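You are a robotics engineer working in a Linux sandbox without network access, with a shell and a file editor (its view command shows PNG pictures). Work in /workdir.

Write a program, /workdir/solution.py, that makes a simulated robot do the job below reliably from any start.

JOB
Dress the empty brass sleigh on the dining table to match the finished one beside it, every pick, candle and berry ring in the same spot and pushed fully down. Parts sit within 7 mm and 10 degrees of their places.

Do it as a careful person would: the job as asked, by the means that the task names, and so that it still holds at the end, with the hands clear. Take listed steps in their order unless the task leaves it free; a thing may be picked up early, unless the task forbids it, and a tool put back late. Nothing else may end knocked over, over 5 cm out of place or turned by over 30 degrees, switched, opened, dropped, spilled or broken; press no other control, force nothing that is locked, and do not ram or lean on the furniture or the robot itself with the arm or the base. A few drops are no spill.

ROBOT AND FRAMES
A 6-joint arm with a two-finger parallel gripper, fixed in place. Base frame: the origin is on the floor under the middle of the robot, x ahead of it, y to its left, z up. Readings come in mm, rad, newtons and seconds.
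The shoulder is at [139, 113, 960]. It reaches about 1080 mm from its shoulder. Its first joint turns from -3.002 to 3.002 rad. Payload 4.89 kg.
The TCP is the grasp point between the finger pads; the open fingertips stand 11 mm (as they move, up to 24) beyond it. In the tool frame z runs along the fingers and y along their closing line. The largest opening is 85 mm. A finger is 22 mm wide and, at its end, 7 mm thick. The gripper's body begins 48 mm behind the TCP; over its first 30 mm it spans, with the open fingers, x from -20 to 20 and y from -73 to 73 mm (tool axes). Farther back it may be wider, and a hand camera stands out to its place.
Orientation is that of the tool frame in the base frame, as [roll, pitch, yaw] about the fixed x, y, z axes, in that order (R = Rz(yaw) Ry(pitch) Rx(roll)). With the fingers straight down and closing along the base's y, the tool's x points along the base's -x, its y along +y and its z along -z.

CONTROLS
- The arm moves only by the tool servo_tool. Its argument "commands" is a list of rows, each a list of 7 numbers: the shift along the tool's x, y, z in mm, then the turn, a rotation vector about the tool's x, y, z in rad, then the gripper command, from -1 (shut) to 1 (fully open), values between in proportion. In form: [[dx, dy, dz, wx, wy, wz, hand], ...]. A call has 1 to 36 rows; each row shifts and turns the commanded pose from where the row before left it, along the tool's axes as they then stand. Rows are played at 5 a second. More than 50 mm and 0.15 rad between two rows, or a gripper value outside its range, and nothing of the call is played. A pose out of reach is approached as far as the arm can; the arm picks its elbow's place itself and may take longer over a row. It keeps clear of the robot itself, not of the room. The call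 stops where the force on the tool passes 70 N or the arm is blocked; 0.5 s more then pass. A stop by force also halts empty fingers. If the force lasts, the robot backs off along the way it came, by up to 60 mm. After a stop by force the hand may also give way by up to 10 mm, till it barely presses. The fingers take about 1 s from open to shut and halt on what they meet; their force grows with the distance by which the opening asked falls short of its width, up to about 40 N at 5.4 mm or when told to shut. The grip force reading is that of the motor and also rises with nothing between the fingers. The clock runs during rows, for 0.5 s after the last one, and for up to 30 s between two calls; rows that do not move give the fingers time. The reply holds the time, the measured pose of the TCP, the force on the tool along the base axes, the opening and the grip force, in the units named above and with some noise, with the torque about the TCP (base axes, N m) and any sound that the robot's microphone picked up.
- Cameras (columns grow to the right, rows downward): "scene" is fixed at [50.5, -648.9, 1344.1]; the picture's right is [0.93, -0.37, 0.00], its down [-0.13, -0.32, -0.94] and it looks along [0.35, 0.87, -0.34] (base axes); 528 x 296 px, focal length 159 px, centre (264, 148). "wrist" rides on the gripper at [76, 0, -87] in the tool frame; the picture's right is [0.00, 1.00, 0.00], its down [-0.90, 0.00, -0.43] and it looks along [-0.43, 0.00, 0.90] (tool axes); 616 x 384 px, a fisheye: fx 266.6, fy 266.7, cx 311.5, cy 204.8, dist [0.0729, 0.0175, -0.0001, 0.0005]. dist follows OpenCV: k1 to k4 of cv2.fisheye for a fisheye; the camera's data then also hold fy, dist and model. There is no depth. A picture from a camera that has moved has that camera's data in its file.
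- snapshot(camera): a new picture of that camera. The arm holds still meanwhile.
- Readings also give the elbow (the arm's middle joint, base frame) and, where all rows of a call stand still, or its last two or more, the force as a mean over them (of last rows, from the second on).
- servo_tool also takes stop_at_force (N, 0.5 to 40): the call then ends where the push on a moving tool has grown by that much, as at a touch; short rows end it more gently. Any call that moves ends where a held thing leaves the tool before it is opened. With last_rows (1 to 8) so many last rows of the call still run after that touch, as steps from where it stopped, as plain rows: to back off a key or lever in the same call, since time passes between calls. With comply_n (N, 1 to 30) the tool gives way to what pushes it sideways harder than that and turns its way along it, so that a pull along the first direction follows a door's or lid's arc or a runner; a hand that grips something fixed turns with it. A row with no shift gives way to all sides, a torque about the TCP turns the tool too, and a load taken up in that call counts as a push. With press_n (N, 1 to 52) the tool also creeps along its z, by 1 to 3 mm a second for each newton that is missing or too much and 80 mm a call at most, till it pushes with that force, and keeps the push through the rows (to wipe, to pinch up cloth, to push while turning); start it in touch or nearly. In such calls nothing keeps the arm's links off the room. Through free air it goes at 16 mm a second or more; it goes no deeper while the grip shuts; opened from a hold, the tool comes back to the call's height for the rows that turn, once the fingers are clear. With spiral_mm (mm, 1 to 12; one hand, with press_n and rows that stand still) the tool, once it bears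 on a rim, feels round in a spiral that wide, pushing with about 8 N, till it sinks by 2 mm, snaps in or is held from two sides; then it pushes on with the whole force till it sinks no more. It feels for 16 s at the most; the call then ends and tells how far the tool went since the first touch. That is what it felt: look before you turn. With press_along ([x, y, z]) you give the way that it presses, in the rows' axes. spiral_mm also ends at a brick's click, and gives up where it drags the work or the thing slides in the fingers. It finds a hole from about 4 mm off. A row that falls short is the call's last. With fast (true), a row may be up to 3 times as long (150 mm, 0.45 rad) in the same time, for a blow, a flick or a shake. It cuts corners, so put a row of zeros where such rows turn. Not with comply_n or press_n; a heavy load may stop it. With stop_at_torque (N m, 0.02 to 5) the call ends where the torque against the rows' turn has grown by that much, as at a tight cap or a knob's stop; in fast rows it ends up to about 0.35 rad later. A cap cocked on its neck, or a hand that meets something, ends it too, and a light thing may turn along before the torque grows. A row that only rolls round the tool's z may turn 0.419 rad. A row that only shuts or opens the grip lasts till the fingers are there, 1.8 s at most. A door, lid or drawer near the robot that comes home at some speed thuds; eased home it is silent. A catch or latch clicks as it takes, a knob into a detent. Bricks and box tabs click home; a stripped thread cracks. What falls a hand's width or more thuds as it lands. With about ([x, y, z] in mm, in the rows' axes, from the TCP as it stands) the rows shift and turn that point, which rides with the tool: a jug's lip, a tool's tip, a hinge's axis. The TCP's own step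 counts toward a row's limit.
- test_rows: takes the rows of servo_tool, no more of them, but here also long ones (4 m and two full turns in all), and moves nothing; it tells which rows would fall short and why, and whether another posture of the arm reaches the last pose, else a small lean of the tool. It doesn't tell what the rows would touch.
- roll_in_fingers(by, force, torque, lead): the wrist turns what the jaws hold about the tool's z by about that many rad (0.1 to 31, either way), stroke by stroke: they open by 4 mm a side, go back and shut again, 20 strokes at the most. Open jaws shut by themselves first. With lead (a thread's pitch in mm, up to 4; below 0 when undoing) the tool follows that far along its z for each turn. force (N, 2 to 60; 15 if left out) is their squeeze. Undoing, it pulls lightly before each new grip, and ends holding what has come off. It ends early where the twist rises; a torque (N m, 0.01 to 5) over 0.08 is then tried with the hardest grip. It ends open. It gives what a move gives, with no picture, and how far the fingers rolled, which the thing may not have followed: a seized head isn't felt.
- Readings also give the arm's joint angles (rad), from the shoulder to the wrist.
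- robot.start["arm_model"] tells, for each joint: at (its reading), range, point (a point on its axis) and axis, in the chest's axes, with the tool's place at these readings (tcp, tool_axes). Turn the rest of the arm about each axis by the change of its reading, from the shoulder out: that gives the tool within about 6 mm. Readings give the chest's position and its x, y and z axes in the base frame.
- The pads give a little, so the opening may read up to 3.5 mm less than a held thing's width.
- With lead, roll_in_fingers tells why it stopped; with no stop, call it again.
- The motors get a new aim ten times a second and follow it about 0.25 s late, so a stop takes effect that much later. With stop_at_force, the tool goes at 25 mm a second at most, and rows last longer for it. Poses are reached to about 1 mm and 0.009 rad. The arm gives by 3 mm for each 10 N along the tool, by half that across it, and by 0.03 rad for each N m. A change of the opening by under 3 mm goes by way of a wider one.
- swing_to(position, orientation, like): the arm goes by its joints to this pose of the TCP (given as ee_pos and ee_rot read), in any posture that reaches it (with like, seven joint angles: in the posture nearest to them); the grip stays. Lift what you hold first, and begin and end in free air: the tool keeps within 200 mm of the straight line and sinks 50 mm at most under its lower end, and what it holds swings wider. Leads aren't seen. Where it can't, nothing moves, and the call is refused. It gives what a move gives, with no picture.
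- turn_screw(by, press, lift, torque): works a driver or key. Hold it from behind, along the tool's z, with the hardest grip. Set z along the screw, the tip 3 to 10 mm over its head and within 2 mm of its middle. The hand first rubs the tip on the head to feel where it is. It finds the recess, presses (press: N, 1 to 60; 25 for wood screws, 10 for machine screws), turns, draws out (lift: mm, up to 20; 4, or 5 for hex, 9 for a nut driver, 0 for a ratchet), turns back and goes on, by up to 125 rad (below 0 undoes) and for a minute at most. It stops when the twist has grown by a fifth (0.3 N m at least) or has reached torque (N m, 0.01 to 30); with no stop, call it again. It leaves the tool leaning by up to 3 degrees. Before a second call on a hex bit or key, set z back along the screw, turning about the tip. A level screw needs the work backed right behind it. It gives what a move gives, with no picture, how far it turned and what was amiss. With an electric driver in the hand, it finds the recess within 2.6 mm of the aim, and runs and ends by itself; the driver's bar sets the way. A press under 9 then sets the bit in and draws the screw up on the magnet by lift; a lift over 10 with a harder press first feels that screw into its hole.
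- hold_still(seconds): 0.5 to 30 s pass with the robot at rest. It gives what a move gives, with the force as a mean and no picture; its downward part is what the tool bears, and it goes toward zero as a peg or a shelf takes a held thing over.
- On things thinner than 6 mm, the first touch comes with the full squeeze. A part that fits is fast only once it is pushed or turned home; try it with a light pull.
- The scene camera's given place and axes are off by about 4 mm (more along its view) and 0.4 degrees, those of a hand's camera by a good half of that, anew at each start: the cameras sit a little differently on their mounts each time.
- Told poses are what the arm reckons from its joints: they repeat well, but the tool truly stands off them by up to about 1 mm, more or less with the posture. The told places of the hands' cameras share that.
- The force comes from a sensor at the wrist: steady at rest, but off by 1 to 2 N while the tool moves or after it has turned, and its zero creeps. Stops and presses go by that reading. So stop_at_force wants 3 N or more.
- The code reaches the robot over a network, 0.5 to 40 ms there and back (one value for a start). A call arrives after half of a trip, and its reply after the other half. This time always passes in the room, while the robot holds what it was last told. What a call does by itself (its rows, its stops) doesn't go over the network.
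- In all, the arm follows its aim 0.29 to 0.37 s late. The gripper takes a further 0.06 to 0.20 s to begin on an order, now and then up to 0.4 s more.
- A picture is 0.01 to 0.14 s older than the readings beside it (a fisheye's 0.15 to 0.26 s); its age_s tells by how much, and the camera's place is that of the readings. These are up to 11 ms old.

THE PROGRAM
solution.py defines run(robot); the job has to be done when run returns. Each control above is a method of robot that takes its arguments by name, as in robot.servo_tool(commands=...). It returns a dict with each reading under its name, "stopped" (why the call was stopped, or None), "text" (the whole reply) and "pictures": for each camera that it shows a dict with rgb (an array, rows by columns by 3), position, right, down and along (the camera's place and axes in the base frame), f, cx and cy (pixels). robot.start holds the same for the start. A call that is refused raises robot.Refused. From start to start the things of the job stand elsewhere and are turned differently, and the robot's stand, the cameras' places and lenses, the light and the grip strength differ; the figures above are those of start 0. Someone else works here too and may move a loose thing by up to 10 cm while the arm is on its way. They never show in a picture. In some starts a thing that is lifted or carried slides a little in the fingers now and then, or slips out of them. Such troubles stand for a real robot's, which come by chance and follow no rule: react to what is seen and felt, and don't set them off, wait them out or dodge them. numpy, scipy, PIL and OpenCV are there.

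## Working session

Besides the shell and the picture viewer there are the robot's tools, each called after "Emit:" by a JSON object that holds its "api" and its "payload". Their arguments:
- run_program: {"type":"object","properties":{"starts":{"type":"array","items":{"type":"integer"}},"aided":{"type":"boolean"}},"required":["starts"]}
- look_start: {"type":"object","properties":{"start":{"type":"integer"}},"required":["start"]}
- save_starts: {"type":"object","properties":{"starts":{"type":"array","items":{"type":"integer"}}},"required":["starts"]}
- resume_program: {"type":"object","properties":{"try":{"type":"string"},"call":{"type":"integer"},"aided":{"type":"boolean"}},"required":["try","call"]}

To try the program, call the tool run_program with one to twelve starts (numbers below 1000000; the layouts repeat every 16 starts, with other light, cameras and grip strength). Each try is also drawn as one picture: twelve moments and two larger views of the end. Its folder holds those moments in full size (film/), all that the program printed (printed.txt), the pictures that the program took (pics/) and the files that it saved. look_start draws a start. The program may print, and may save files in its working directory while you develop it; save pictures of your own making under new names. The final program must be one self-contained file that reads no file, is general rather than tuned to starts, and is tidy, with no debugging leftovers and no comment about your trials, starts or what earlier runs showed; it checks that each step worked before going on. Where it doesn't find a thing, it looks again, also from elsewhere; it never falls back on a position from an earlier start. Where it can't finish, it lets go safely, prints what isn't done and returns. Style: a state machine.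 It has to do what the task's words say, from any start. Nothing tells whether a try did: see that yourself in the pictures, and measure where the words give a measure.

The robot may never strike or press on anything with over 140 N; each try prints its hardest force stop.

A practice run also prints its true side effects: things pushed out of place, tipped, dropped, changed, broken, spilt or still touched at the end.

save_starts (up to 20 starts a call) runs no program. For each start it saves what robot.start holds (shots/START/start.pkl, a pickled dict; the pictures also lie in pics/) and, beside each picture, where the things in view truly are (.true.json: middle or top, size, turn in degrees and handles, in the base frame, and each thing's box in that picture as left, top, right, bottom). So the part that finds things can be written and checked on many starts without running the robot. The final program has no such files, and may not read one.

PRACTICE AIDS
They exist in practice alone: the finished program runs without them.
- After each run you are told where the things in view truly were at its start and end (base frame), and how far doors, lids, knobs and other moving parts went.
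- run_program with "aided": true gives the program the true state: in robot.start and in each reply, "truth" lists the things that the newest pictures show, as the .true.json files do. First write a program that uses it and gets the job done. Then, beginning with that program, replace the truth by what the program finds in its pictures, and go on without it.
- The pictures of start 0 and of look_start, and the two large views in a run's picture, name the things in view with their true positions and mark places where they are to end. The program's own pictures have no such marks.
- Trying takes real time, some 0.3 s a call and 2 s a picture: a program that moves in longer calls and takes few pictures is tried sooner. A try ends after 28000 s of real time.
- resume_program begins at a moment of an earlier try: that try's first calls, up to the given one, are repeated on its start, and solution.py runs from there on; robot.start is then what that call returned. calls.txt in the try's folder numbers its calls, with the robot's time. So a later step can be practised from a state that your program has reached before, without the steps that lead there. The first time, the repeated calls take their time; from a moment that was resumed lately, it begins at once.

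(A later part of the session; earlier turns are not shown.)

```bash
cd /workdir; cat > devlib.py <<'E'
import numpy as np, pickle, json
from scipy.spatial.transform import Rotation as Rot
DOWN=np.diag([-1.,1,-1])
def orient(yaw=0,tilt=0):
    return Rot.from_euler('z',yaw,degrees=True).as_matrix()@Rot.from_euler('y',-tilt,degrees=True).as_matrix()@DOWN
def grip_cmd(w): return float(np.clip(w/42.5-1,-1,1))
class Arm:
    def __init__(s,robot):
        s.robot=robot; s.r=robot.start; s.g=1.0 if s.r['opening']>80 else grip_cmd(s.r['opening']); s.shots=[]; s.truth=robot.start.get('truth')
    @property
    def p(s): return np.array(s.r['ee_pos'],float)
    @property
    def R(s): return Rot.from_euler('xyz',s.r['ee_rot']).as_matrix()
    def log(s,tag):
        r=s.r; extra=[l for l in r['text'].split('\n') if l.split(':')[0] not in ('t','ee_pos','ee_rot','wrist_force','wrist_torque','opening','grip_force','joint angles','elbow','chest position','chest axes',"joints allow a turn about the tool's z of")]
        print(tag,'t',r['t'],'p',r['ee_pos'],'rot',r['ee_rot'],'F',r['wrist_force'],'T',r['wrist_torque'],'open',r['opening'],r['grip_force'],r['stopped'] or '',extra or '')
    def rows(s,rows,tag='',**k):
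        s.r=s.robot.servo_tool(commands=[[float(x) for x in r] for r in rows],**k); s.log(tag); return s.r
    def move(s,p,R=None,w=None,step=45,still=0,tag='',**k):
        if w is not None: s.g=grip_cmd(w)
        p0,R0=s.p,s.R
        if R is None: R=R0
        rv=Rot.from_matrix(R0.T@R).as_rotvec(); d=np.array(p)-p0
        n=int(max(1,np.ceil(np.linalg.norm(d)/step),np.ceil(np.linalg.norm(rv)/0.14)))
        rows=[];Rk=R0
        for _ in range(n):
            rows.append([*(Rk.T@d/n),*(rv/n),s.g]); Rk=Rk@Rot.from_rotvec(rv/n).as_matrix()
        rows+=[[0]*6+[s.g]]*still
        return s.rows(rows,tag=f'{tag} ->{np.round(p,1).tolist()}',**k)
    def grip(s,w,n=2):
        s.g=grip_cmd(w); return s.rows([[0]*6+[s.g]]*n,tag=f'grip {w}')
    def snap(s,tag='',cam='wrist'):
        r=s.robot.snapshot(camera=cam); d=dict(r['pictures'][cam]); d['tag']=tag; d['ee_pos']=s.r['ee_pos']; d['ee_rot']=s.r['ee_rot']; d['opening']=s.r['opening']; d['truth']=r.get('truth')
        s.truth=r.get('truth'); s.shots.append(d); return d
    def save(s): pickle.dump(s.shots,open('shots.pkl','wb'))
    def things(s,name): return [t for t in s.truth if t['name']==name]
E
cat devlib.py > solution.py; cat >> solution.py <<'E'
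def run(robot):
    a=Arm(robot)
    a.move([a.p[0],a.p[1],1150])
    a.move([600,-100,1150],orient(0,10))
    for y in (-50,-300,-550):
        a.move([640,y,1080],orient(0,15),still=1); a.snap('global')
        if y==-300: T=a.truth
    a.truth=T
    s=a.things('brass sleigh')[0]; c=np.array(s['centre'])
    a.move([c[0]-150,c[1]-420,1000],orient(0,15),still=1); a.snap('fin')
    a.move([c[0]-220,c[1]-400,940],orient(0,30),still=1); a.snap('fin')
    a.move([c[0]-180,c[1]-300,980],orient(-20,30),still=1); a.snap('fin')
    a.move([c[0]-130,c[1],980],orient(0,20),still=1); a.snap('sleigh')
    a.move([c[0]-20,c[1],960],orient(0,30),still=1); a.snap('sleigh')
    r=np.array(a.things('cone pick')[0]['centre']) if a.things('cone pick') else [t for t in T if t['name']=='cone pick'][0]['centre']
    a.move([r[0]-10,r[1]-60,930],orient(0,20),still=1); a.snap('rack1')
    r=np.mean([t['centre'] for t in T if t['name']=='berry spike'],0)
    a.move([r[0]-30,r[1]-100,1000],orient(20,20),still=1); a.snap('rack2')
    a.move([r[0]-20,r[1]-20,1000],orient(20,15),still=1); a.snap('rack2')
    a.save()
E
```

```text
(no output)
```

Emit:
{"api": "run_program", "payload": {"starts": [0,1,2,3,4,5,6,7], "aided": true}}

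```text
start 0: the program ran to its end; ended at 22 s after 24 calls; force stops 0; side effects: none; picture: runs/004_start0/film.png
truly, at the start (base frame, mm): brass sleigh middle [942.0, -311.0, 822.0], turned -90.0 degrees; poinsettia pick middle [746.0, 76.0, 797.0], turned -82.0 degrees; poinsettia pick middle [757.0, -4.0, 797.0], turned -82.0 degrees; berry spike middle [817.0, 120.0, 835.0], turned -82.0 degrees; berry spike middle [836.0, -29.0, 835.0], turned -82.0 degrees; snowy fir pick middle [891.0, 129.0, 842.0], turned -82.0 degrees; short taper middle [826.0, 46.0, 819.0], turned -82.0 degrees; short taper middle [900.0, 56.0, 819.0], turned -82.0 degrees; snowy fir pick middle [911.0, -19.0, 842.0], turned -82.0 degrees; candle cup middle [795.0, -110.0, 790.0], turned -98.0 degrees; candle cup middle [785.0, -176.0, 790.0], turned -98.0 degrees; cone pick middle [775.0, -242.0, 804.0], turned -98.0 degrees; ball pick middle [765.0, -309.0, 800.0], turned -98.0 degrees; ball pick middle [755.0, -375.0, 800.0], turned -98.0 degrees; reindeer pick middle [745.0, -443.0, 813.0], turned -98.0 degrees; berry ring middle [780.0, -516.0, 765.0], turned 164.0 degrees
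truly, at the end (base frame, mm): brass sleigh middle [942.0, -311.0, 822.0], turned -90.0 degrees; poinsettia pick middle [746.0, 76.0, 797.0], turned -82.0 degrees; poinsettia pick middle [757.0, -4.0, 797.0], turned -82.0 degrees; berry spike middle [817.0, 120.0, 835.0], turned -82.0 degrees; berry spike middle [836.0, -29.0, 835.0], turned -82.0 degrees; snowy fir pick middle [891.0, 129.0, 842.0], turned -82.0 degrees; short taper middle [826.0, 46.0, 819.0], turned -82.0 degrees; short taper middle [900.0, 56.0, 819.0], turned -82.0 degrees; snowy fir pick middle [911.0, -19.0, 842.0], turned -82.0 degrees; candle cup middle [795.0, -110.0, 790.0], turned -98.0 degrees; candle cup middle [785.0, -176.0, 790.0], turned -98.0 degrees; cone pick middle [775.0, -242.0, 804.0], turned -98.0 degrees; ball pick middle [765.0, -309.0, 800.0], turned -98.0 degrees; ball pick middle [755.0, -375.0, 800.0], turned -98.0 degrees; reindeer pick middle [745.0, -443.0, 813.0], turned -98.0 degrees; berry ring middle [780.0, -516.0, 765.0], turned 164.0 degrees
 ->[578.9, -200.5, 1150.0] t 1.1 p [579.0, -200.3, 1149.9] rot [-3.142, 0.002, -3.142] F [-0.1, -0.6, -0.5] T [0.08, -0.02, 0.0] open 85.1 0.1  
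 ->[600, -100, 1150] t 2.4 p [600.0, -100.3, 1150.2] rot [-3.141, 0.171, 3.14] F [-0.6, -1.0, -0.4] T [0.17, -0.09, 0.04] open 85.1 0.0  
 ->[640, -50, 1080] t 3.9 p [640.0, -50.0, 1080.2] rot [-3.14, 0.266, 3.14] F [-0.8, -1.4, -0.1] T [0.2, -0.09, 0.06] open 85.1 0.0  
 ->[640, -300, 1080] t 6.0 p [640.6, -300.2, 1078.9] rot [3.14, 0.263, 3.141] F [-0.5, -0.9, -0.5] T [0.13, -0.05, 0.03] open 85.1 0.0  
 ->[640, -550, 1080] t 8.1 p [641.4, -549.5, 1080.1] rot [3.142, 0.259, -3.14] F [-0.5, -0.4, -0.4] T [0.06, -0.06, 0.01] open 85.1 0.0  
 ->[792.0, -731.0, 1000.0] t 9.6 p [714.1, -636.2, 1040.7] rot [-3.142, 0.262, -3.14] F [-0.5, -0.9, -0.6] T [0.13, -0.06, 0.03] open 85.1 0.0  ['out of reach, approached as far as the arm can: row 3 (row 3: joint 3 at its end (1 is at the shoulder); short by 5.0 mm and 0.0 rad)']
 ->[722.0, -711.0, 940.0] t 11.1 p [721.7, -711.4, 941.2] rot [-3.14, 0.522, -3.136] F [0.1, -2.0, -0.6] T [0.25, 0.01, 0.13] open 85.1 0.0  
 ->[762.0, -611.0, 980.0] t 12.7 p [763.4, -611.4, 980.0] rot [-3.138, 0.525, 2.787] F [-0.9, -1.6, -1.1] T [0.17, -0.15, 0.1] open 85.1 0.1  
 ->[812.0, -311.0, 980.0] t 15.1 p [810.3, -310.8, 981.1] rot [3.14, 0.349, 3.141] F [-0.2, -2.3, -0.6] T [0.34, -0.02, 0.1] open 85.1 0.0  
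 ->[922.0, -311.0, 960.0] t 16.6 p [922.0, -310.1, 959.8] rot [-3.141, 0.523, -3.14] F [-0.7, -1.8, -0.7] T [0.23, -0.1, 0.12] open 85.1 0.1  
 ->[765.0, -302.0, 930.0] t 18.4 p [764.6, -303.0, 929.7] rot [-3.14, 0.354, 3.141] F [0.1, -1.1, -0.5] T [0.17, 0.01, 0.04] open 85.1 0.1  
 ->[796.5, -54.5, 1000.0] t 20.5 p [796.5, -53.9, 1001.3] rot [-3.141, 0.351, -2.791] F [0.0, -1.9, -0.7] T [0.3, -0.01, 0.08] open 85.1 0.1  
 ->[806.5, 25.5, 1000.0] t 21.8 p [805.9, 25.8, 999.5] rot [3.138, 0.26, -2.791] F [0.2, -2.2, -0.2] T [0.34, 0.02, 0.08] open 85.1 0.1

start 1: the program ran to its end; ended at 22 s after 24 calls; force stops 0; side effects: none; picture: runs/004_start1/film.png
truly, at the start (base frame, mm): brass sleigh middle [783.0, -339.0, 822.0], turned -91.0 degrees; poinsettia pick middle [650.0, 67.0, 797.0], turned -90.0 degrees; poinsettia pick middle [651.0, -13.0, 797.0], turned -90.0 degrees; berry spike middle [726.0, 102.0, 835.0], turned -90.0 degrees; berry spike middle [727.0, -48.0, 835.0], turned -90.0 degrees; snowy fir pick middle [801.0, 102.0, 842.0], turned -90.0 degrees; short taper middle [726.0, 28.0, 819.0], turned -90.0 degrees; short taper middle [801.0, 28.0, 819.0], turned -90.0 degrees; snowy fir pick middle [802.0, -48.0, 842.0], turned -90.0 degrees; candle cup middle [671.0, -211.0, 790.0], turned -95.0 degrees; candle cup middle [666.0, -277.0, 790.0], turned -95.0 degrees; cone pick middle [660.0, -344.0, 804.0], turned -95.0 degrees; ball pick middle [654.0, -411.0, 800.0], turned -95.0 degrees; ball pick middle [648.0, -478.0, 800.0], turned -95.0 degrees; reindeer pick middle [642.0, -546.0, 813.0], turned -95.0 degrees; berry ring middle [621.0, -630.0, 765.0], turned 79.0 degrees
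truly, at the end (base frame, mm): brass sleigh middle [783.0, -339.0, 822.0], turned -91.0 degrees; poinsettia pick middle [650.0, 67.0, 797.0], turned -90.0 degrees; poinsettia pick middle [651.0, -13.0, 797.0], turned -90.0 degrees; berry spike middle [726.0, 102.0, 835.0], turned -90.0 degrees; berry spike middle [727.0, -48.0, 835.0], turned -90.0 degrees; snowy fir pick middle [801.0, 102.0, 842.0], turned -90.0 degrees; short taper middle [726.0, 28.0, 819.0], turned -90.0 degrees; short taper middle [801.0, 28.0, 819.0], turned -90.0 degrees; snowy fir pick middle [802.0, -48.0, 842.0], turned -90.0 degrees; candle cup middle [671.0, -211.0, 790.0], turned -95.0 degrees; candle cup middle [666.0, -277.0, 790.0], turned -95.0 degrees; cone pick middle [660.0, -344.0, 804.0], turned -95.0 degrees; ball pick middle [654.0, -411.0, 800.0], turned -95.0 degrees; ball pick middle [648.0, -478.0, 800.0], turned -95.0 degrees; reindeer pick middle [642.0, -546.0, 813.0], turned -95.0 degrees; berry ring middle [621.0, -630.0, 765.0], turned 79.0 degrees
 ->[522.9, -233.3, 1150.0] t 1.1 p [523.0, -233.3, 1149.4] rot [-3.14, 0.0, 3.141] F [-0.3, -0.8, 0.3] T [0.12, -0.05, 0.01] open 85.1 0.1  
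 ->[600, -100, 1150] t 2.5 p [599.6, -99.4, 1150.4] rot [-3.141, 0.174, 3.14] F [-0.3, -0.8, 0.2] T [0.12, -0.04, 0.01] open 85.1 0.1  
 ->[640, -50, 1080] t 3.9 p [639.9, -50.5, 1080.4] rot [3.14, 0.263, -3.138] F [-0.3, -1.0, 0.5] T [0.14, -0.01, 0.02] open 85.1 0.2  
 ->[640, -300, 1080] t 6.0 p [639.9, -300.5, 1079.9] rot [3.14, 0.263, -3.138] F [-0.1, -0.6, 0.7] T [0.1, 0.06, -0.01] open 85.1 0.0  
 ->[640, -550, 1080] t 8.1 p [639.3, -549.2, 1080.0] rot [3.14, 0.262, 3.136] F [-0.4, -0.7, 0.8] T [0.11, 0.0, 0.0] open 85.1 0.1  
 ->[633.0, -759.0, 1000.0] t 9.7 p [632.5, -715.9, 1015.8] rot [-3.136, 0.262, 3.14] F [-0.2, -0.1, 0.8] T [0.04, 0.02, -0.02] open 85.1 0.1  ['out of reach, approached as far as the arm can: row 5 (row 5: joint 3 at its end (1 is at the shoulder); short by 46.0 mm and 0.0 rad)']
 ->[563.0, -739.0, 940.0] t 11.5 p [563.5, -739.3, 940.5] rot [-3.141, 0.524, 3.14] F [-0.3, -1.2, 0.8] T [0.19, 0.06, 0.04] open 85.1 0.1  
 ->[603.0, -639.0, 980.0] t 12.9 p [602.9, -638.7, 980.2] rot [-3.141, 0.527, 2.8] F [0.1, -1.5, 1.3] T [0.27, 0.15, 0.03] open 85.1 0.0  
 ->[653.0, -339.0, 980.0] t 15.2 p [654.3, -339.2, 980.0] rot [-3.14, 0.351, 3.14] F [-0.4, -1.1, 0.6] T [0.17, -0.02, 0.03] open 85.1 0.0  
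 ->[763.0, -339.0, 960.0] t 16.6 p [762.5, -339.0, 958.7] rot [3.137, 0.517, 3.136] F [-0.2, -0.7, 0.8] T [0.13, 0.06, 0.01] open 85.1 0.2  
 ->[650.0, -404.0, 930.0] t 18.1 p [650.2, -404.3, 930.3] rot [3.14, 0.358, 3.138] F [0.6, -1.1, 0.4] T [0.17, 0.13, 0.02] open 85.1 0.0  
 ->[696.5, -73.0, 1000.0] t 20.6 p [695.5, -72.3, 998.8] rot [-3.142, 0.342, -2.791] F [-0.6, -0.3, 0.4] T [0.03, -0.05, -0.01] open 85.1 0.1  
 ->[706.5, 7.0, 1000.0] t 21.8 p [706.0, 6.7, 999.5] rot [-3.138, 0.262, -2.791] F [-0.5, -0.3, -0.4] T [0.04, -0.08, 0.01] open 85.1 0.2

start 2: the program ran to its end; ended at 21 s after 24 calls; force stops 0; side effects: none; picture: runs/004_start2/film.png
truly, at the start (base frame, mm): brass sleigh middle [916.0, -199.0, 822.0], turned -82.0 degrees; poinsettia pick middle [764.0, 161.0, 797.0], turned -77.0 degrees; poinsettia pick middle [782.0, 83.0, 797.0], turned -77.0 degrees; berry spike middle [830.0, 212.0, 835.0], turned -77.0 degrees; berry spike middle [863.0, 66.0, 835.0], turned -77.0 degrees; snowy fir pick middle [903.0, 229.0, 842.0], turned -77.0 degrees; short taper middle [846.0, 139.0, 819.0], turned -77.0 degrees; short taper middle [919.0, 156.0, 819.0], turned -77.0 degrees; snowy fir pick middle [937.0, 83.0, 842.0], turned -77.0 degrees; candle cup middle [789.0, -18.0, 790.0], turned -95.0 degrees; candle cup middle [783.0, -85.0, 790.0], turned -95.0 degrees; cone pick middle [778.0, -152.0, 804.0], turned -95.0 degrees; ball pick middle [772.0, -219.0, 800.0], turned -95.0 degrees; ball pick middle [766.0, -285.0, 800.0], turned -95.0 degrees; reindeer pick middle [760.0, -354.0, 813.0], turned -95.0 degrees; berry ring middle [795.0, -433.0, 765.0], turned -174.0 degrees
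truly, at the end (base frame, mm): brass sleigh middle [916.0, -199.0, 822.0], turned -82.0 degrees; poinsettia pick middle [764.0, 161.0, 797.0], turned -77.0 degrees; poinsettia pick middle [782.0, 83.0, 797.0], turned -77.0 degrees; berry spike middle [830.0, 212.0, 835.0], turned -77.0 degrees; berry spike middle [863.0, 66.0, 835.0], turned -77.0 degrees; snowy fir pick middle [903.0, 229.0, 842.0], turned -77.0 degrees; short taper middle [846.0, 139.0, 819.0], turned -77.0 degrees; short taper middle [919.0, 156.0, 819.0], turned -77.0 degrees; snowy fir pick middle [937.0, 83.0, 842.0], turned -77.0 degrees; candle cup middle [789.0, -18.0, 790.0], turned -95.0 degrees; candle cup middle [783.0, -85.0, 790.0], turned -95.0 degrees; cone pick middle [778.0, -152.0, 804.0], turned -95.0 degrees; ball pick middle [772.0, -219.0, 800.0], turned -95.0 degrees; ball pick middle [766.0, -285.0, 800.0], turned -95.0 degrees; reindeer pick middle [760.0, -354.0, 813.0], turned -95.0 degrees; berry ring middle [795.0, -433.0, 765.0], turned -174.0 degrees
 ->[602.5, -24.3, 1150.0] t 0.8 p [602.4, -24.3, 1149.6] rot [3.141, 0.002, -3.141] F [-0.4, 0.2, 0.0] T [-0.03, -0.07, 0.0] open 85.2 0.0  
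 ->[600, -100, 1150] t 1.8 p [599.8, -100.2, 1149.8] rot [-3.141, 0.169, -3.14] F [0.0, 0.7, -1.0] T [-0.1, 0.0, -0.02] open 85.2 0.1  
 ->[640, -50, 1080] t 3.2 p [640.3, -50.0, 1080.4] rot [3.138, 0.263, -3.142] F [0.1, 0.7, -0.1] T [-0.07, 0.01, -0.04] open 85.2 0.1  
 ->[640, -300, 1080] t 5.5 p [639.2, -300.5, 1080.9] rot [-3.14, 0.262, -3.14] F [0.2, 0.3, -0.5] T [-0.06, 0.02, -0.04] open 85.2 0.0  
 ->[640, -550, 1080] t 7.5 p [638.7, -549.3, 1080.7] rot [-3.138, 0.262, -3.14] F [0.2, 0.5, -0.5] T [-0.07, 0.0, -0.02] open 85.2 0.0  
 ->[766.0, -619.0, 1000.0] t 9.0 p [758.0, -614.5, 1004.5] rot [3.14, 0.267, 3.133] F [0.4, -0.1, -0.6] T [0.02, 0.03, -0.01] open 85.2 0.0  ['out of reach, approached as far as the arm can: row 4 (row 4: joint 3 at its end (1 is at the shoulder); short by 11.0 mm and 0.0 rad)']
 ->[696.0, -599.0, 940.0] t 10.6 p [696.3, -599.9, 940.4] rot [-3.14, 0.527, -3.138] F [0.8, 0.5, -0.5] T [-0.04, 0.07, -0.05] open 85.2 0.0  
 ->[736.0, -499.0, 980.0] t 12.0 p [735.7, -498.5, 980.1] rot [-3.138, 0.52, 2.794] F [0.8, 1.3, 0.2] T [-0.14, 0.12, -0.15] open 85.2 0.2  
 ->[786.0, -199.0, 980.0] t 14.4 p [785.4, -198.3, 979.6] rot [3.142, 0.352, 3.138] F [0.1, 0.1, -0.9] T [-0.01, -0.04, -0.02] open 85.2 0.1  
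 ->[896.0, -199.0, 960.0] t 15.8 p [896.5, -198.4, 959.7] rot [-3.141, 0.522, -3.138] F [0.2, 0.5, -0.3] T [-0.06, 0.0, -0.07] open 85.2 0.0  
 ->[768.0, -212.0, 930.0] t 17.4 p [767.4, -212.5, 930.6] rot [3.14, 0.35, -3.138] F [0.9, 0.7, -0.1] T [-0.08, 0.12, -0.05] open 85.2 0.1  
 ->[816.5, 39.0, 1000.0] t 19.4 p [816.6, 39.2, 999.6] rot [-3.14, 0.351, -2.796] F [-0.3, -0.6, -1.6] T [0.1, -0.12, 0.0] open 85.2 0.1  
 ->[826.5, 119.0, 1000.0] t 20.6 p [826.5, 118.1, 999.8] rot [3.138, 0.257, -2.791] F [0.0, -0.6, -1.3] T [0.09, -0.08, 0.01] open 85.2 0.2

start 3: the program ran to its end; ended at 21 s after 24 calls; force stops 0; side effects: none; picture: runs/004_start3/film.png
truly, at the start (base frame, mm): brass sleigh middle [886.0, -292.0, 822.0], turned -85.0 degrees; poinsettia pick middle [731.0, 110.0, 797.0], turned -96.0 degrees; poinsettia pick middle [722.0, 30.0, 797.0], turned -96.0 degrees; berry spike middle [810.0, 136.0, 835.0], turned -96.0 degrees; berry spike middle [794.0, -13.0, 835.0], turned -96.0 degrees; snowy fir pick middle [884.0, 128.0, 842.0], turned -96.0 degrees; short taper middle [801.0, 62.0, 819.0], turned -96.0 degrees; short taper middle [876.0, 54.0, 819.0], turned -96.0 degrees; snowy fir pick middle [869.0, -21.0, 842.0], turned -96.0 degrees; candle cup middle [734.0, -92.0, 790.0], turned -91.0 degrees; candle cup middle [733.0, -159.0, 790.0], turned -91.0 degrees; cone pick middle [732.0, -226.0, 804.0], turned -91.0 degrees; ball pick middle [730.0, -293.0, 800.0], turned -91.0 degrees; ball pick middle [729.0, -360.0, 800.0], turned -91.0 degrees; reindeer pick middle [728.0, -429.0, 813.0], turned -91.0 degrees; berry ring middle [756.0, -593.0, 765.0], turned 17.0 degrees
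truly, at the end (base frame, mm): brass sleigh middle [886.0, -292.0, 822.0], turned -85.0 degrees; poinsettia pick middle [731.0, 110.0, 797.0], turned -96.0 degrees; poinsettia pick middle [722.0, 30.0, 797.0], turned -96.0 degrees; berry spike middle [810.0, 136.0, 835.0], turned -96.0 degrees; berry spike middle [794.0, -13.0, 835.0], turned -96.0 degrees; snowy fir pick middle [884.0, 128.0, 842.0], turned -96.0 degrees; short taper middle [801.0, 62.0, 819.0], turned -96.0 degrees; short taper middle [876.0, 54.0, 819.0], turned -96.0 degrees; snowy fir pick middle [869.0, -21.0, 842.0], turned -96.0 degrees; candle cup middle [734.0, -92.0, 790.0], turned -91.0 degrees; candle cup middle [733.0, -159.0, 790.0], turned -91.0 degrees; cone pick middle [732.0, -226.0, 804.0], turned -91.0 degrees; ball pick middle [730.0, -293.0, 800.0], turned -91.0 degrees; ball pick middle [729.0, -360.0, 800.0], turned -91.0 degrees; reindeer pick middle [728.0, -429.0, 813.0], turned -91.0 degrees; berry ring middle [756.0, -593.0, 765.0], turned 17.0 degrees
 ->[594.0, -114.7, 1150.0] t 0.9 p [594.1, -114.4, 1150.2] rot [3.14, 0.0, 3.142] F [0.1, 0.4, -0.4] T [-0.07, 0.0, 0.01] open 85.3 0.1  
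 ->[600, -100, 1150] t 2.1 p [599.1, -100.0, 1150.0] rot [-3.141, 0.176, 3.141] F [1.2, 0.2, -0.2] T [-0.04, 0.17, 0.01] open 85.3 0.0  
 ->[640, -50, 1080] t 3.5 p [640.7, -50.1, 1079.6] rot [3.141, 0.258, 3.14] F [0.3, 0.1, -0.3] T [0.0, 0.03, 0.0] open 85.3 0.0  
 ->[640, -300, 1080] t 5.7 p [640.5, -300.5, 1080.1] rot [3.14, 0.258, 3.14] F [1.3, 0.3, -0.4] T [-0.05, 0.2, -0.01] open 85.3 0.2  
 ->[640, -550, 1080] t 7.8 p [640.6, -549.9, 1080.4] rot [-3.14, 0.269, -3.141] F [0.8, 0.3, -0.1] T [-0.03, 0.1, -0.01] open 85.3 0.0  
 ->[736.0, -712.0, 1000.0] t 9.4 p [702.8, -655.5, 1027.1] rot [-3.14, 0.267, -3.141] F [1.2, 0.4, -0.1] T [-0.06, 0.18, -0.01] open 85.3 0.0  ['out of reach, approached as far as the arm can: row 4 (row 4: joint 3 at its end (1 is at the shoulder); short by 30.0 mm and 0.0 rad)']
 ->[666.0, -692.0, 940.0] t 10.9 p [665.1, -691.8, 940.5] rot [-3.14, 0.524, -3.14] F [2.0, 0.1, 0.0] T [-0.01, 0.26, -0.02] open 85.3 0.1  
 ->[706.0, -592.0, 980.0] t 12.4 p [706.8, -592.3, 979.8] rot [3.142, 0.525, 2.794] F [1.4, -0.6, 0.5] T [0.08, 0.28, 0.01] open 85.3 0.0  
 ->[756.0, -292.0, 980.0] t 14.6 p [756.2, -292.1, 980.6] rot [3.138, 0.346, 3.14] F [1.4, 0.3, -0.1] T [-0.04, 0.21, -0.01] open 85.3 0.0  
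 ->[866.0, -292.0, 960.0] t 16.1 p [865.5, -291.3, 959.5] rot [-3.14, 0.526, 3.141] F [1.3, -0.4, 0.2] T [0.05, 0.19, 0.03] open 85.3 0.1  
 ->[722.0, -286.0, 930.0] t 17.7 p [722.1, -286.5, 930.6] rot [-3.138, 0.351, 3.14] F [1.1, 0.0, 0.0] T [0.0, 0.17, 0.0] open 85.3 0.1  
 ->[772.0, -38.5, 1000.0] t 19.8 p [771.4, -38.9, 1000.6] rot [3.137, 0.346, -2.793] F [1.2, 0.1, -1.4] T [0.02, 0.05, 0.0] open 85.3 0.1  
 ->[782.0, 41.5, 1000.0] t 21.2 p [781.2, 41.9, 999.9] rot [-3.138, 0.265, -2.791] F [1.2, 0.1, -0.6] T [-0.03, 0.08, 0.01] open 85.3 0.0

start 4: the program ran to its end; ended at 25 s after 24 calls; force stops 0; side effects: none; picture: runs/004_start4/film.png
truly, at the start (base frame, mm): brass sleigh middle [756.0, -258.0, 822.0], turned -91.0 degrees; poinsettia pick middle [650.0, 117.0, 797.0], turned -98.0 degrees; poinsettia pick middle [639.0, 38.0, 797.0], turned -98.0 degrees; berry spike middle [729.0, 141.0, 835.0], turned -98.0 degrees; berry spike middle [709.0, -7.0, 835.0], turned -98.0 degrees; snowy fir pick middle [804.0, 131.0, 842.0], turned -98.0 degrees; short taper middle [719.0, 68.0, 819.0], turned -98.0 degrees; short taper middle [793.0, 58.0, 819.0], turned -98.0 degrees; snowy fir pick middle [784.0, -18.0, 842.0], turned -98.0 degrees; candle cup middle [652.0, -99.0, 790.0], turned -90.0 degrees; candle cup middle [652.0, -166.0, 790.0], turned -90.0 degrees; cone pick middle [652.0, -233.0, 804.0], turned -90.0 degrees; ball pick middle [652.0, -300.0, 800.0], turned -90.0 degrees; ball pick middle [653.0, -367.0, 800.0], turned -90.0 degrees; reindeer pick middle [653.0, -435.0, 813.0], turned -90.0 degrees; berry ring middle [671.0, -511.0, 765.0], turned -59.0 degrees
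truly, at the end (base frame, mm): brass sleigh middle [756.0, -258.0, 822.0], turned -91.0 degrees; poinsettia pick middle [650.0, 117.0, 797.0], turned -98.0 degrees; poinsettia pick middle [639.0, 38.0, 797.0], turned -98.0 degrees; berry spike middle [729.0, 141.0, 835.0], turned -98.0 degrees; berry spike middle [709.0, -7.0, 835.0], turned -98.0 degrees; snowy fir pick middle [804.0, 131.0, 842.0], turned -98.0 degrees; short taper middle [719.0, 68.0, 819.0], turned -98.0 degrees; short taper middle [793.0, 58.0, 819.0], turned -98.0 degrees; snowy fir pick middle [784.0, -18.0, 842.0], turned -98.0 degrees; candle cup middle [652.0, -99.0, 790.0], turned -90.0 degrees; candle cup middle [652.0, -166.0, 790.0], turned -90.0 degrees; cone pick middle [652.0, -233.0, 804.0], turned -90.0 degrees; ball pick middle [652.0, -300.0, 800.0], turned -90.0 degrees; ball pick middle [653.0, -367.0, 800.0], turned -90.0 degrees; reindeer pick middle [653.0, -435.0, 813.0], turned -90.0 degrees; berry ring middle [671.0, -511.0, 765.0], turned -59.0 degrees
 ->[279.6, -381.2, 1150.0] t 0.8 p [279.5, -381.0, 1150.1] rot [-3.142, 0.0, -3.142] F [-0.3, 0.3, -0.1] T [-0.04, -0.07, -0.01] open 85.3 0.0  
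 ->[600, -100, 1150] t 4.2 p [600.1, -100.7, 1149.5] rot [3.141, 0.169, 3.138] F [-0.5, 0.0, 0.4] T [-0.01, -0.1, -0.01] open 85.3 0.0  
 ->[640, -50, 1080] t 5.6 p [639.9, -49.8, 1080.9] rot [3.14, 0.265, -3.14] F [-0.1, -0.2, 0.9] T [0.04, -0.01, 0.01] open 85.3 0.1  
 ->[640, -300, 1080] t 8.5 p [640.8, -299.3, 1080.0] rot [-3.139, 0.263, -3.136] F [0.0, -0.3, 0.7] T [0.04, -0.01, 0.01] open 85.3 0.0  
 ->[640, -550, 1080] t 10.5 p [639.2, -549.2, 1080.2] rot [3.14, 0.262, 3.138] F [-0.1, 0.3, 0.5] T [-0.03, -0.02, -0.02] open 85.3 0.0  
 ->[606.0, -678.0, 1000.0] t 12.2 p [606.2, -678.5, 1000.2] rot [3.14, 0.262, 3.138] F [0.0, -0.1, 0.6] T [0.01, -0.01, 0.0] open 85.3 0.1  
 ->[536.0, -658.0, 940.0] t 14.4 p [536.1, -659.0, 939.0] rot [-3.138, 0.52, -3.138] F [-0.2, 0.1, 1.4] T [0.02, 0.03, 0.0] open 85.3 0.0  
 ->[576.0, -558.0, 980.0] t 15.9 p [575.5, -557.6, 980.3] rot [3.141, 0.532, 2.794] F [-0.1, -0.2, 0.5] T [0.03, -0.03, -0.01] open 85.3 0.1  
 ->[626.0, -258.0, 980.0] t 18.1 p [625.9, -258.7, 980.7] rot [-3.14, 0.351, 3.142] F [-0.4, -0.1, 0.8] T [0.02, -0.06, 0.0] open 85.3 0.0  
 ->[736.0, -258.0, 960.0] t 20.4 p [735.9, -258.2, 960.7] rot [3.136, 0.519, 3.14] F [0.1, -0.1, 1.1] T [0.01, 0.05, -0.02] open 85.3 0.1  
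 ->[642.0, -293.0, 930.0] t 21.8 p [641.2, -293.0, 929.7] rot [-3.14, 0.351, -3.14] F [0.1, -0.1, 0.8] T [0.02, 0.06, -0.02] open 85.3 0.1  
 ->[689.0, -33.0, 1000.0] t 24.0 p [689.7, -32.4, 999.5] rot [3.141, 0.347, -2.792] F [-0.1, 0.0, 1.8] T [-0.03, 0.05, 0.0] open 85.3 0.0  
 ->[699.0, 47.0, 1000.0] t 25.2 p [699.4, 46.3, 1000.7] rot [-3.141, 0.262, -2.795] F [0.0, -0.2, 1.5] T [0.02, 0.01, 0.0] open 85.3 0.0

start 5: the program ran to its end; ended at 22 s after 24 calls; force stops 0; side effects: none; picture: runs/004_start5/film.png
truly, at the start (base frame, mm): brass sleigh middle [855.0, -216.0, 822.0], turned -102.0 degrees; poinsettia pick middle [735.0, 191.0, 797.0], turned -95.0 degrees; poinsettia pick middle [729.0, 111.0, 797.0], turned -95.0 degrees; berry spike middle [814.0, 219.0, 835.0], turned -95.0 degrees; berry spike middle [801.0, 70.0, 835.0], turned -95.0 degrees; snowy fir pick middle [889.0, 213.0, 842.0], turned -95.0 degrees; short taper middle [807.0, 145.0, 819.0], turned -95.0 degrees; short taper middle [882.0, 139.0, 819.0], turned -95.0 degrees; snowy fir pick middle [877.0, 63.0, 842.0], turned -95.0 degrees; candle cup middle [712.0, -78.0, 790.0], turned -89.0 degrees; candle cup middle [714.0, -145.0, 790.0], turned -89.0 degrees; cone pick middle [715.0, -212.0, 804.0], turned -89.0 degrees; ball pick middle [717.0, -279.0, 800.0], turned -89.0 degrees; ball pick middle [718.0, -346.0, 800.0], turned -89.0 degrees; reindeer pick middle [720.0, -415.0, 813.0], turned -89.0 degrees; berry ring middle [737.0, -492.0, 765.0], turned 57.0 degrees
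truly, at the end (base frame, mm): brass sleigh middle [855.0, -216.0, 822.0], turned -102.0 degrees; poinsettia pick middle [735.0, 191.0, 797.0], turned -95.0 degrees; poinsettia pick middle [729.0, 111.0, 797.0], turned -95.0 degrees; berry spike middle [814.0, 219.0, 835.0], turned -95.0 degrees; berry spike middle [801.0, 70.0, 835.0], turned -95.0 degrees; snowy fir pick middle [889.0, 213.0, 842.0], turned -95.0 degrees; short taper middle [807.0, 145.0, 819.0], turned -95.0 degrees; short taper middle [882.0, 139.0, 819.0], turned -95.0 degrees; snowy fir pick middle [877.0, 63.0, 842.0], turned -95.0 degrees; candle cup middle [712.0, -78.0, 790.0], turned -89.0 degrees; candle cup middle [714.0, -145.0, 790.0], turned -89.0 degrees; cone pick middle [715.0, -212.0, 804.0], turned -89.0 degrees; ball pick middle [717.0, -279.0, 800.0], turned -89.0 degrees; ball pick middle [718.0, -346.0, 800.0], turned -89.0 degrees; reindeer pick middle [720.0, -415.0, 813.0], turned -89.0 degrees; berry ring middle [737.0, -492.0, 765.0], turned 57.0 degrees
 ->[488.5, 103.2, 1150.0] t 1.4 p [488.3, 103.3, 1150.2] rot [3.141, -0.002, -3.14] F [0.0, 0.1, 0.3] T [-0.03, -0.01, -0.01] open 85.1 0.0  
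 ->[600, -100, 1150] t 3.3 p [600.1, -100.1, 1150.0] rot [-3.138, 0.173, 3.14] F [0.0, 0.4, 0.3] T [-0.09, 0.01, 0.0] open 85.1 0.1  
 ->[640, -50, 1080] t 4.7 p [640.5, -49.4, 1080.3] rot [3.14, 0.267, -3.14] F [0.0, -0.3, 0.1] T [0.03, 0.0, 0.03] open 85.1 0.0  
 ->[640, -300, 1080] t 6.8 p [639.4, -300.4, 1080.0] rot [3.141, 0.262, -3.136] F [0.3, 0.3, 0.0] T [-0.05, 0.04, 0.01] open 85.1 0.1  
 ->[640, -550, 1080] t 8.8 p [638.9, -550.3, 1079.8] rot [3.14, 0.26, 3.138] F [0.4, 0.5, 0.1] T [-0.08, 0.07, 0.01] open 85.1 0.0  
 ->[705.0, -636.0, 1000.0] t 10.3 p [705.1, -635.6, 1000.6] rot [-3.141, 0.26, 3.138] F [0.1, -0.2, 0.3] T [0.02, 0.02, 0.03] open 85.1 0.1  
 ->[635.0, -616.0, 940.0] t 11.7 p [634.8, -616.7, 939.7] rot [-3.142, 0.529, -3.142] F [0.7, 0.1, 0.3] T [-0.02, 0.1, 0.05] open 85.1 0.0  
 ->[675.0, -516.0, 980.0] t 13.2 p [674.9, -515.2, 979.6] rot [-3.14, 0.522, 2.796] F [0.6, -0.2, 0.9] T [0.08, 0.13, 0.04] open 85.1 0.0  
 ->[725.0, -216.0, 980.0] t 15.5 p [725.1, -216.7, 980.1] rot [3.141, 0.346, 3.138] F [0.2, -0.2, 0.4] T [0.01, 0.04, 0.04] open 85.1 0.0  
 ->[835.0, -216.0, 960.0] t 16.9 p [835.1, -215.0, 959.8] rot [-3.138, 0.522, -3.136] F [0.3, 0.2, 0.2] T [-0.04, 0.05, 0.02] open 85.1 0.2  
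 ->[705.0, -272.0, 930.0] t 18.6 p [704.9, -271.8, 929.8] rot [3.138, 0.351, 3.138] F [0.7, 0.3, 0.3] T [-0.04, 0.1, 0.02] open 85.1 0.1  
 ->[777.5, 44.5, 1000.0] t 21.0 p [776.9, 44.6, 999.6] rot [-3.138, 0.349, -2.793] F [-0.6, -0.3, -0.6] T [-0.01, -0.11, 0.03] open 85.1 0.2  
 ->[787.5, 124.5, 1000.0] t 22.3 p [787.2, 124.9, 1000.2] rot [-3.142, 0.259, -2.787] F [-0.5, 0.0, -0.3] T [-0.04, -0.08, 0.01] open 85.1 0.1

start 6: the program ran to its end; ended at 21 s after 24 calls; force stops 0; side effects: none; picture: runs/004_start6/film.png
truly, at the start (base frame, mm): brass sleigh middle [810.0, -288.0, 822.0], turned -86.0 degrees; poinsettia pick middle [675.0, 61.0, 797.0], turned -79.0 degrees; poinsettia pick middle [690.0, -18.0, 797.0], turned -79.0 degrees; berry spike middle [744.0, 108.0, 835.0], turned -79.0 degrees; berry spike middle [771.0, -39.0, 835.0], turned -79.0 degrees; snowy fir pick middle [818.0, 122.0, 842.0], turned -79.0 degrees; short taper middle [756.0, 35.0, 819.0], turned -79.0 degrees; short taper middle [830.0, 49.0, 819.0], turned -79.0 degrees; snowy fir pick middle [845.0, -25.0, 842.0], turned -79.0 degrees; candle cup middle [652.0, -126.0, 790.0], turned -85.0 degrees; candle cup middle [658.0, -193.0, 790.0], turned -85.0 degrees; cone pick middle [665.0, -260.0, 804.0], turned -85.0 degrees; ball pick middle [671.0, -326.0, 800.0], turned -85.0 degrees; ball pick middle [677.0, -393.0, 800.0], turned -85.0 degrees; reindeer pick middle [684.0, -462.0, 813.0], turned -85.0 degrees; berry ring middle [708.0, -537.0, 765.0], turned -88.0 degrees
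truly, at the end (base frame, mm): brass sleigh middle [810.0, -288.0, 822.0], turned -86.0 degrees; poinsettia pick middle [675.0, 61.0, 797.0], turned -79.0 degrees; poinsettia pick middle [690.0, -18.0, 797.0], turned -79.0 degrees; berry spike middle [744.0, 108.0, 835.0], turned -79.0 degrees; berry spike middle [771.0, -39.0, 835.0], turned -79.0 degrees; snowy fir pick middle [818.0, 122.0, 842.0], turned -79.0 degrees; short taper middle [756.0, 35.0, 819.0], turned -79.0 degrees; short taper middle [830.0, 49.0, 819.0], turned -79.0 degrees; snowy fir pick middle [845.0, -25.0, 842.0], turned -79.0 degrees; candle cup middle [652.0, -126.0, 790.0], turned -85.0 degrees; candle cup middle [658.0, -193.0, 790.0], turned -85.0 degrees; cone pick middle [665.0, -260.0, 804.0], turned -85.0 degrees; ball pick middle [671.0, -326.0, 800.0], turned -85.0 degrees; ball pick middle [677.0, -393.0, 800.0], turned -85.0 degrees; reindeer pick middle [684.0, -462.0, 813.0], turned -85.0 degrees; berry ring middle [665.0, -631.0, 765.0], turned -122.0 degrees
 ->[590.2, -15.4, 1150.0] t 0.9 p [589.9, -15.4, 1150.5] rot [-3.14, 0.002, 3.14] F [0.1, 0.3, 0.3] T [-0.05, -0.01, -0.01] open 85.2 0.1  
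 ->[600, -100, 1150] t 1.9 p [600.4, -100.2, 1149.9] rot [3.14, 0.168, 3.142] F [-0.3, 0.4, 0.1] T [-0.05, -0.04, 0.02] open 85.2 0.1  
 ->[640, -50, 1080] t 3.4 p [640.4, -49.9, 1079.8] rot [-3.141, 0.265, 3.142] F [-1.3, 0.7, 0.4] T [-0.1, -0.19, -0.01] open 85.2 0.1  
 ->[640, -300, 1080] t 5.5 p [639.3, -300.5, 1079.7] rot [-3.141, 0.265, 3.142] F [-1.0, 1.0, 0.4] T [-0.13, -0.12, -0.02] open 85.2 0.1  
 ->[640, -550, 1080] t 7.5 p [639.7, -549.7, 1079.7] rot [3.14, 0.263, 3.142] F [-0.8, 0.9, 0.1] T [-0.09, -0.11, 0.0] open 85.2 0.0  
 ->[660.0, -708.0, 1000.0] t 9.2 p [657.9, -702.9, 1002.4] rot [-3.141, 0.265, 3.14] F [-1.1, 1.0, 0.3] T [-0.1, -0.17, -0.02] open 85.2 0.0  ['out of reach, approached as far as the arm can: row 4 (row 4: joint 3 at its end (1 is at the shoulder); short by 6.0 mm and 0.0 rad)']
 ->[590.0, -688.0, 940.0] t 10.9 p [590.6, -687.5, 941.0] rot [-3.136, 0.517, -3.136] F [-1.4, 1.1, -0.3] T [-0.11, -0.21, -0.04] open 85.2 0.1  
 ->[630.0, -588.0, 980.0] t 12.3 p [629.8, -588.1, 980.2] rot [3.138, 0.524, 2.784] F [-1.9, 0.5, 0.7] T [-0.01, -0.17, 0.02] open 85.2 0.0  
 ->[680.0, -288.0, 980.0] t 14.6 p [678.7, -287.7, 979.3] rot [-3.14, 0.35, -3.138] F [-1.3, 0.2, -0.2] T [-0.01, -0.21, 0.01] open 85.2 0.0  
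 ->[790.0, -288.0, 960.0] t 16.1 p [790.3, -288.2, 959.7] rot [-3.14, 0.52, -3.138] F [-1.8, 0.9, -0.1] T [-0.11, -0.22, -0.06] open 85.2 0.0  
 ->[655.0, -320.0, 930.0] t 17.8 p [654.6, -319.9, 929.9] rot [-3.14, 0.355, 3.141] F [-0.5, 0.8, -0.1] T [-0.07, -0.11, 0.0] open 85.2 0.1  
 ->[727.5, -65.5, 1000.0] t 20.0 p [728.0, -65.4, 999.8] rot [3.138, 0.352, -2.798] F [-1.1, 1.1, -0.7] T [-0.15, -0.21, -0.03] open 85.2 0.1  
 ->[737.5, 14.5, 1000.0] t 21.3 p [737.0, 15.0, 1000.0] rot [-3.14, 0.258, -2.785] F [-0.7, 0.8, -0.4] T [-0.12, -0.13, -0.02] open 85.2 0.0

start 7: the program ran to its end; ended at 23 s after 24 calls; force stops 0; side effects: none; picture: runs/004_start7/film.png
truly, at the start (base frame, mm): brass sleigh middle [857.0, -232.0, 822.0], turned -86.0 degrees; poinsettia pick middle [752.0, 144.0, 797.0], turned -99.0 degrees; poinsettia pick middle [739.0, 65.0, 797.0], turned -99.0 degrees; berry spike middle [832.0, 165.0, 835.0], turned -99.0 degrees; berry spike middle [808.0, 17.0, 835.0], turned -99.0 degrees; snowy fir pick middle [906.0, 153.0, 842.0], turned -99.0 degrees; short taper middle [819.0, 92.0, 819.0], turned -99.0 degrees; short taper middle [893.0, 80.0, 819.0], turned -99.0 degrees; snowy fir pick middle [882.0, 5.0, 842.0], turned -99.0 degrees; candle cup middle [696.0, -109.0, 790.0], turned -88.0 degrees; candle cup middle [699.0, -176.0, 790.0], turned -88.0 degrees; cone pick middle [701.0, -243.0, 804.0], turned -88.0 degrees; ball pick middle [703.0, -310.0, 800.0], turned -88.0 degrees; ball pick middle [706.0, -377.0, 800.0], turned -88.0 degrees; reindeer pick middle [708.0, -445.0, 813.0], turned -88.0 degrees; berry ring middle [706.0, -507.0, 765.0], turned 167.0 degrees
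truly, at the end (base frame, mm): brass sleigh middle [857.0, -232.0, 822.0], turned -86.0 degrees; poinsettia pick middle [752.0, 144.0, 797.0], turned -99.0 degrees; poinsettia pick middle [739.0, 65.0, 797.0], turned -99.0 degrees; berry spike middle [832.0, 165.0, 835.0], turned -99.0 degrees; berry spike middle [808.0, 17.0, 835.0], turned -99.0 degrees; snowy fir pick middle [906.0, 153.0, 842.0], turned -99.0 degrees; short taper middle [819.0, 92.0, 819.0], turned -99.0 degrees; short taper middle [893.0, 80.0, 819.0], turned -99.0 degrees; snowy fir pick middle [882.0, 5.0, 842.0], turned -99.0 degrees; candle cup middle [696.0, -109.0, 790.0], turned -88.0 degrees; candle cup middle [699.0, -176.0, 790.0], turned -88.0 degrees; cone pick middle [701.0, -243.0, 804.0], turned -88.0 degrees; ball pick middle [703.0, -310.0, 800.0], turned -88.0 degrees; ball pick middle [706.0, -377.0, 800.0], turned -88.0 degrees; reindeer pick middle [708.0, -445.0, 813.0], turned -88.0 degrees; berry ring middle [706.0, -507.0, 765.0], turned 167.0 degrees
 ->[521.3, 206.3, 1150.0] t 1.0 p [521.1, 206.6, 1150.1] rot [3.142, 0.001, -3.142] F [-0.7, 0.6, -0.8] T [-0.08, -0.12, -0.02] open 85.2 0.1  
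 ->[600, -100, 1150] t 3.4 p [600.0, -100.3, 1149.4] rot [3.14, 0.171, 3.142] F [0.2, -0.2, -0.2] T [0.01, 0.03, 0.0] open 85.2 0.0  
 ->[640, -50, 1080] t 4.8 p [639.9, -49.0, 1080.5] rot [-3.14, 0.262, 3.141] F [0.7, -0.3, 0.4] T [0.05, 0.08, -0.01] open 85.2 0.2  
 ->[640, -300, 1080] t 6.8 p [639.9, -301.0, 1080.0] rot [3.141, 0.262, 3.141] F [0.1, 0.5, 0.6] T [-0.06, 0.04, -0.05] open 85.2 0.2  
 ->[640, -550, 1080] t 8.9 p [640.6, -549.6, 1079.4] rot [3.141, 0.262, 3.14] F [0.1, 0.2, 0.8] T [-0.03, 0.05, -0.02] open 85.2 0.1  
 ->[707.0, -652.0, 1000.0] t 10.5 p [707.6, -651.4, 1000.2] rot [-3.14, 0.262, 3.141] F [0.1, 0.1, 0.4] T [-0.01, 0.03, -0.01] open 85.2 0.0  
 ->[637.0, -632.0, 940.0] t 12.2 p [637.0, -632.4, 939.9] rot [3.136, 0.526, 3.14] F [0.8, 0.6, 1.0] T [-0.09, 0.17, -0.06] open 85.2 0.1  
 ->[677.0, -532.0, 980.0] t 13.6 p [676.8, -531.7, 979.9] rot [3.141, 0.527, 2.792] F [0.2, -0.4, 0.5] T [0.04, 0.05, -0.01] open 85.2 0.0  
 ->[727.0, -232.0, 980.0] t 15.8 p [725.9, -231.8, 978.9] rot [-3.138, 0.349, -3.138] F [0.7, -0.1, 0.6] T [0.01, 0.11, 0.0] open 85.2 0.0  
 ->[837.0, -232.0, 960.0] t 17.3 p [836.4, -231.4, 959.7] rot [-3.138, 0.52, -3.138] F [0.0, -0.1, 0.4] T [0.0, 0.02, -0.03] open 85.2 0.2  
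 ->[691.0, -303.0, 930.0] t 18.9 p [691.8, -303.6, 929.8] rot [3.138, 0.351, 3.14] F [0.7, 0.0, 0.6] T [0.0, 0.12, -0.02] open 85.2 0.1  
 ->[790.0, -9.0, 1000.0] t 21.5 p [790.2, -8.6, 999.2] rot [3.138, 0.349, -2.793] F [-0.6, -0.6, 0.1] T [0.09, -0.09, 0.01] open 85.2 0.0  
 ->[800.0, 71.0, 1000.0] t 22.8 p [800.0, 70.8, 1000.2] rot [-3.138, 0.258, -2.792] F [-0.6, -0.6, 0.1] T [0.1, -0.08, 0.01] open 85.2 0.0
```

```bash
cd /workdir; sed -i "s/r\['stopped'\] or '',extra or '')/r['stopped'] or '',extra or '',file=LOG,flush=True)/; s/^DOWN=/LOG=open('log.txt','w')\nDOWN=/" devlib.py solution.py; grep -n LOG solution.py | cut -c1-60
```

```text
3:LOG=open('log.txt','w')
17:        print(tag,'t',r['t'],'p',r['ee_pos'],'rot',r['ee_
```

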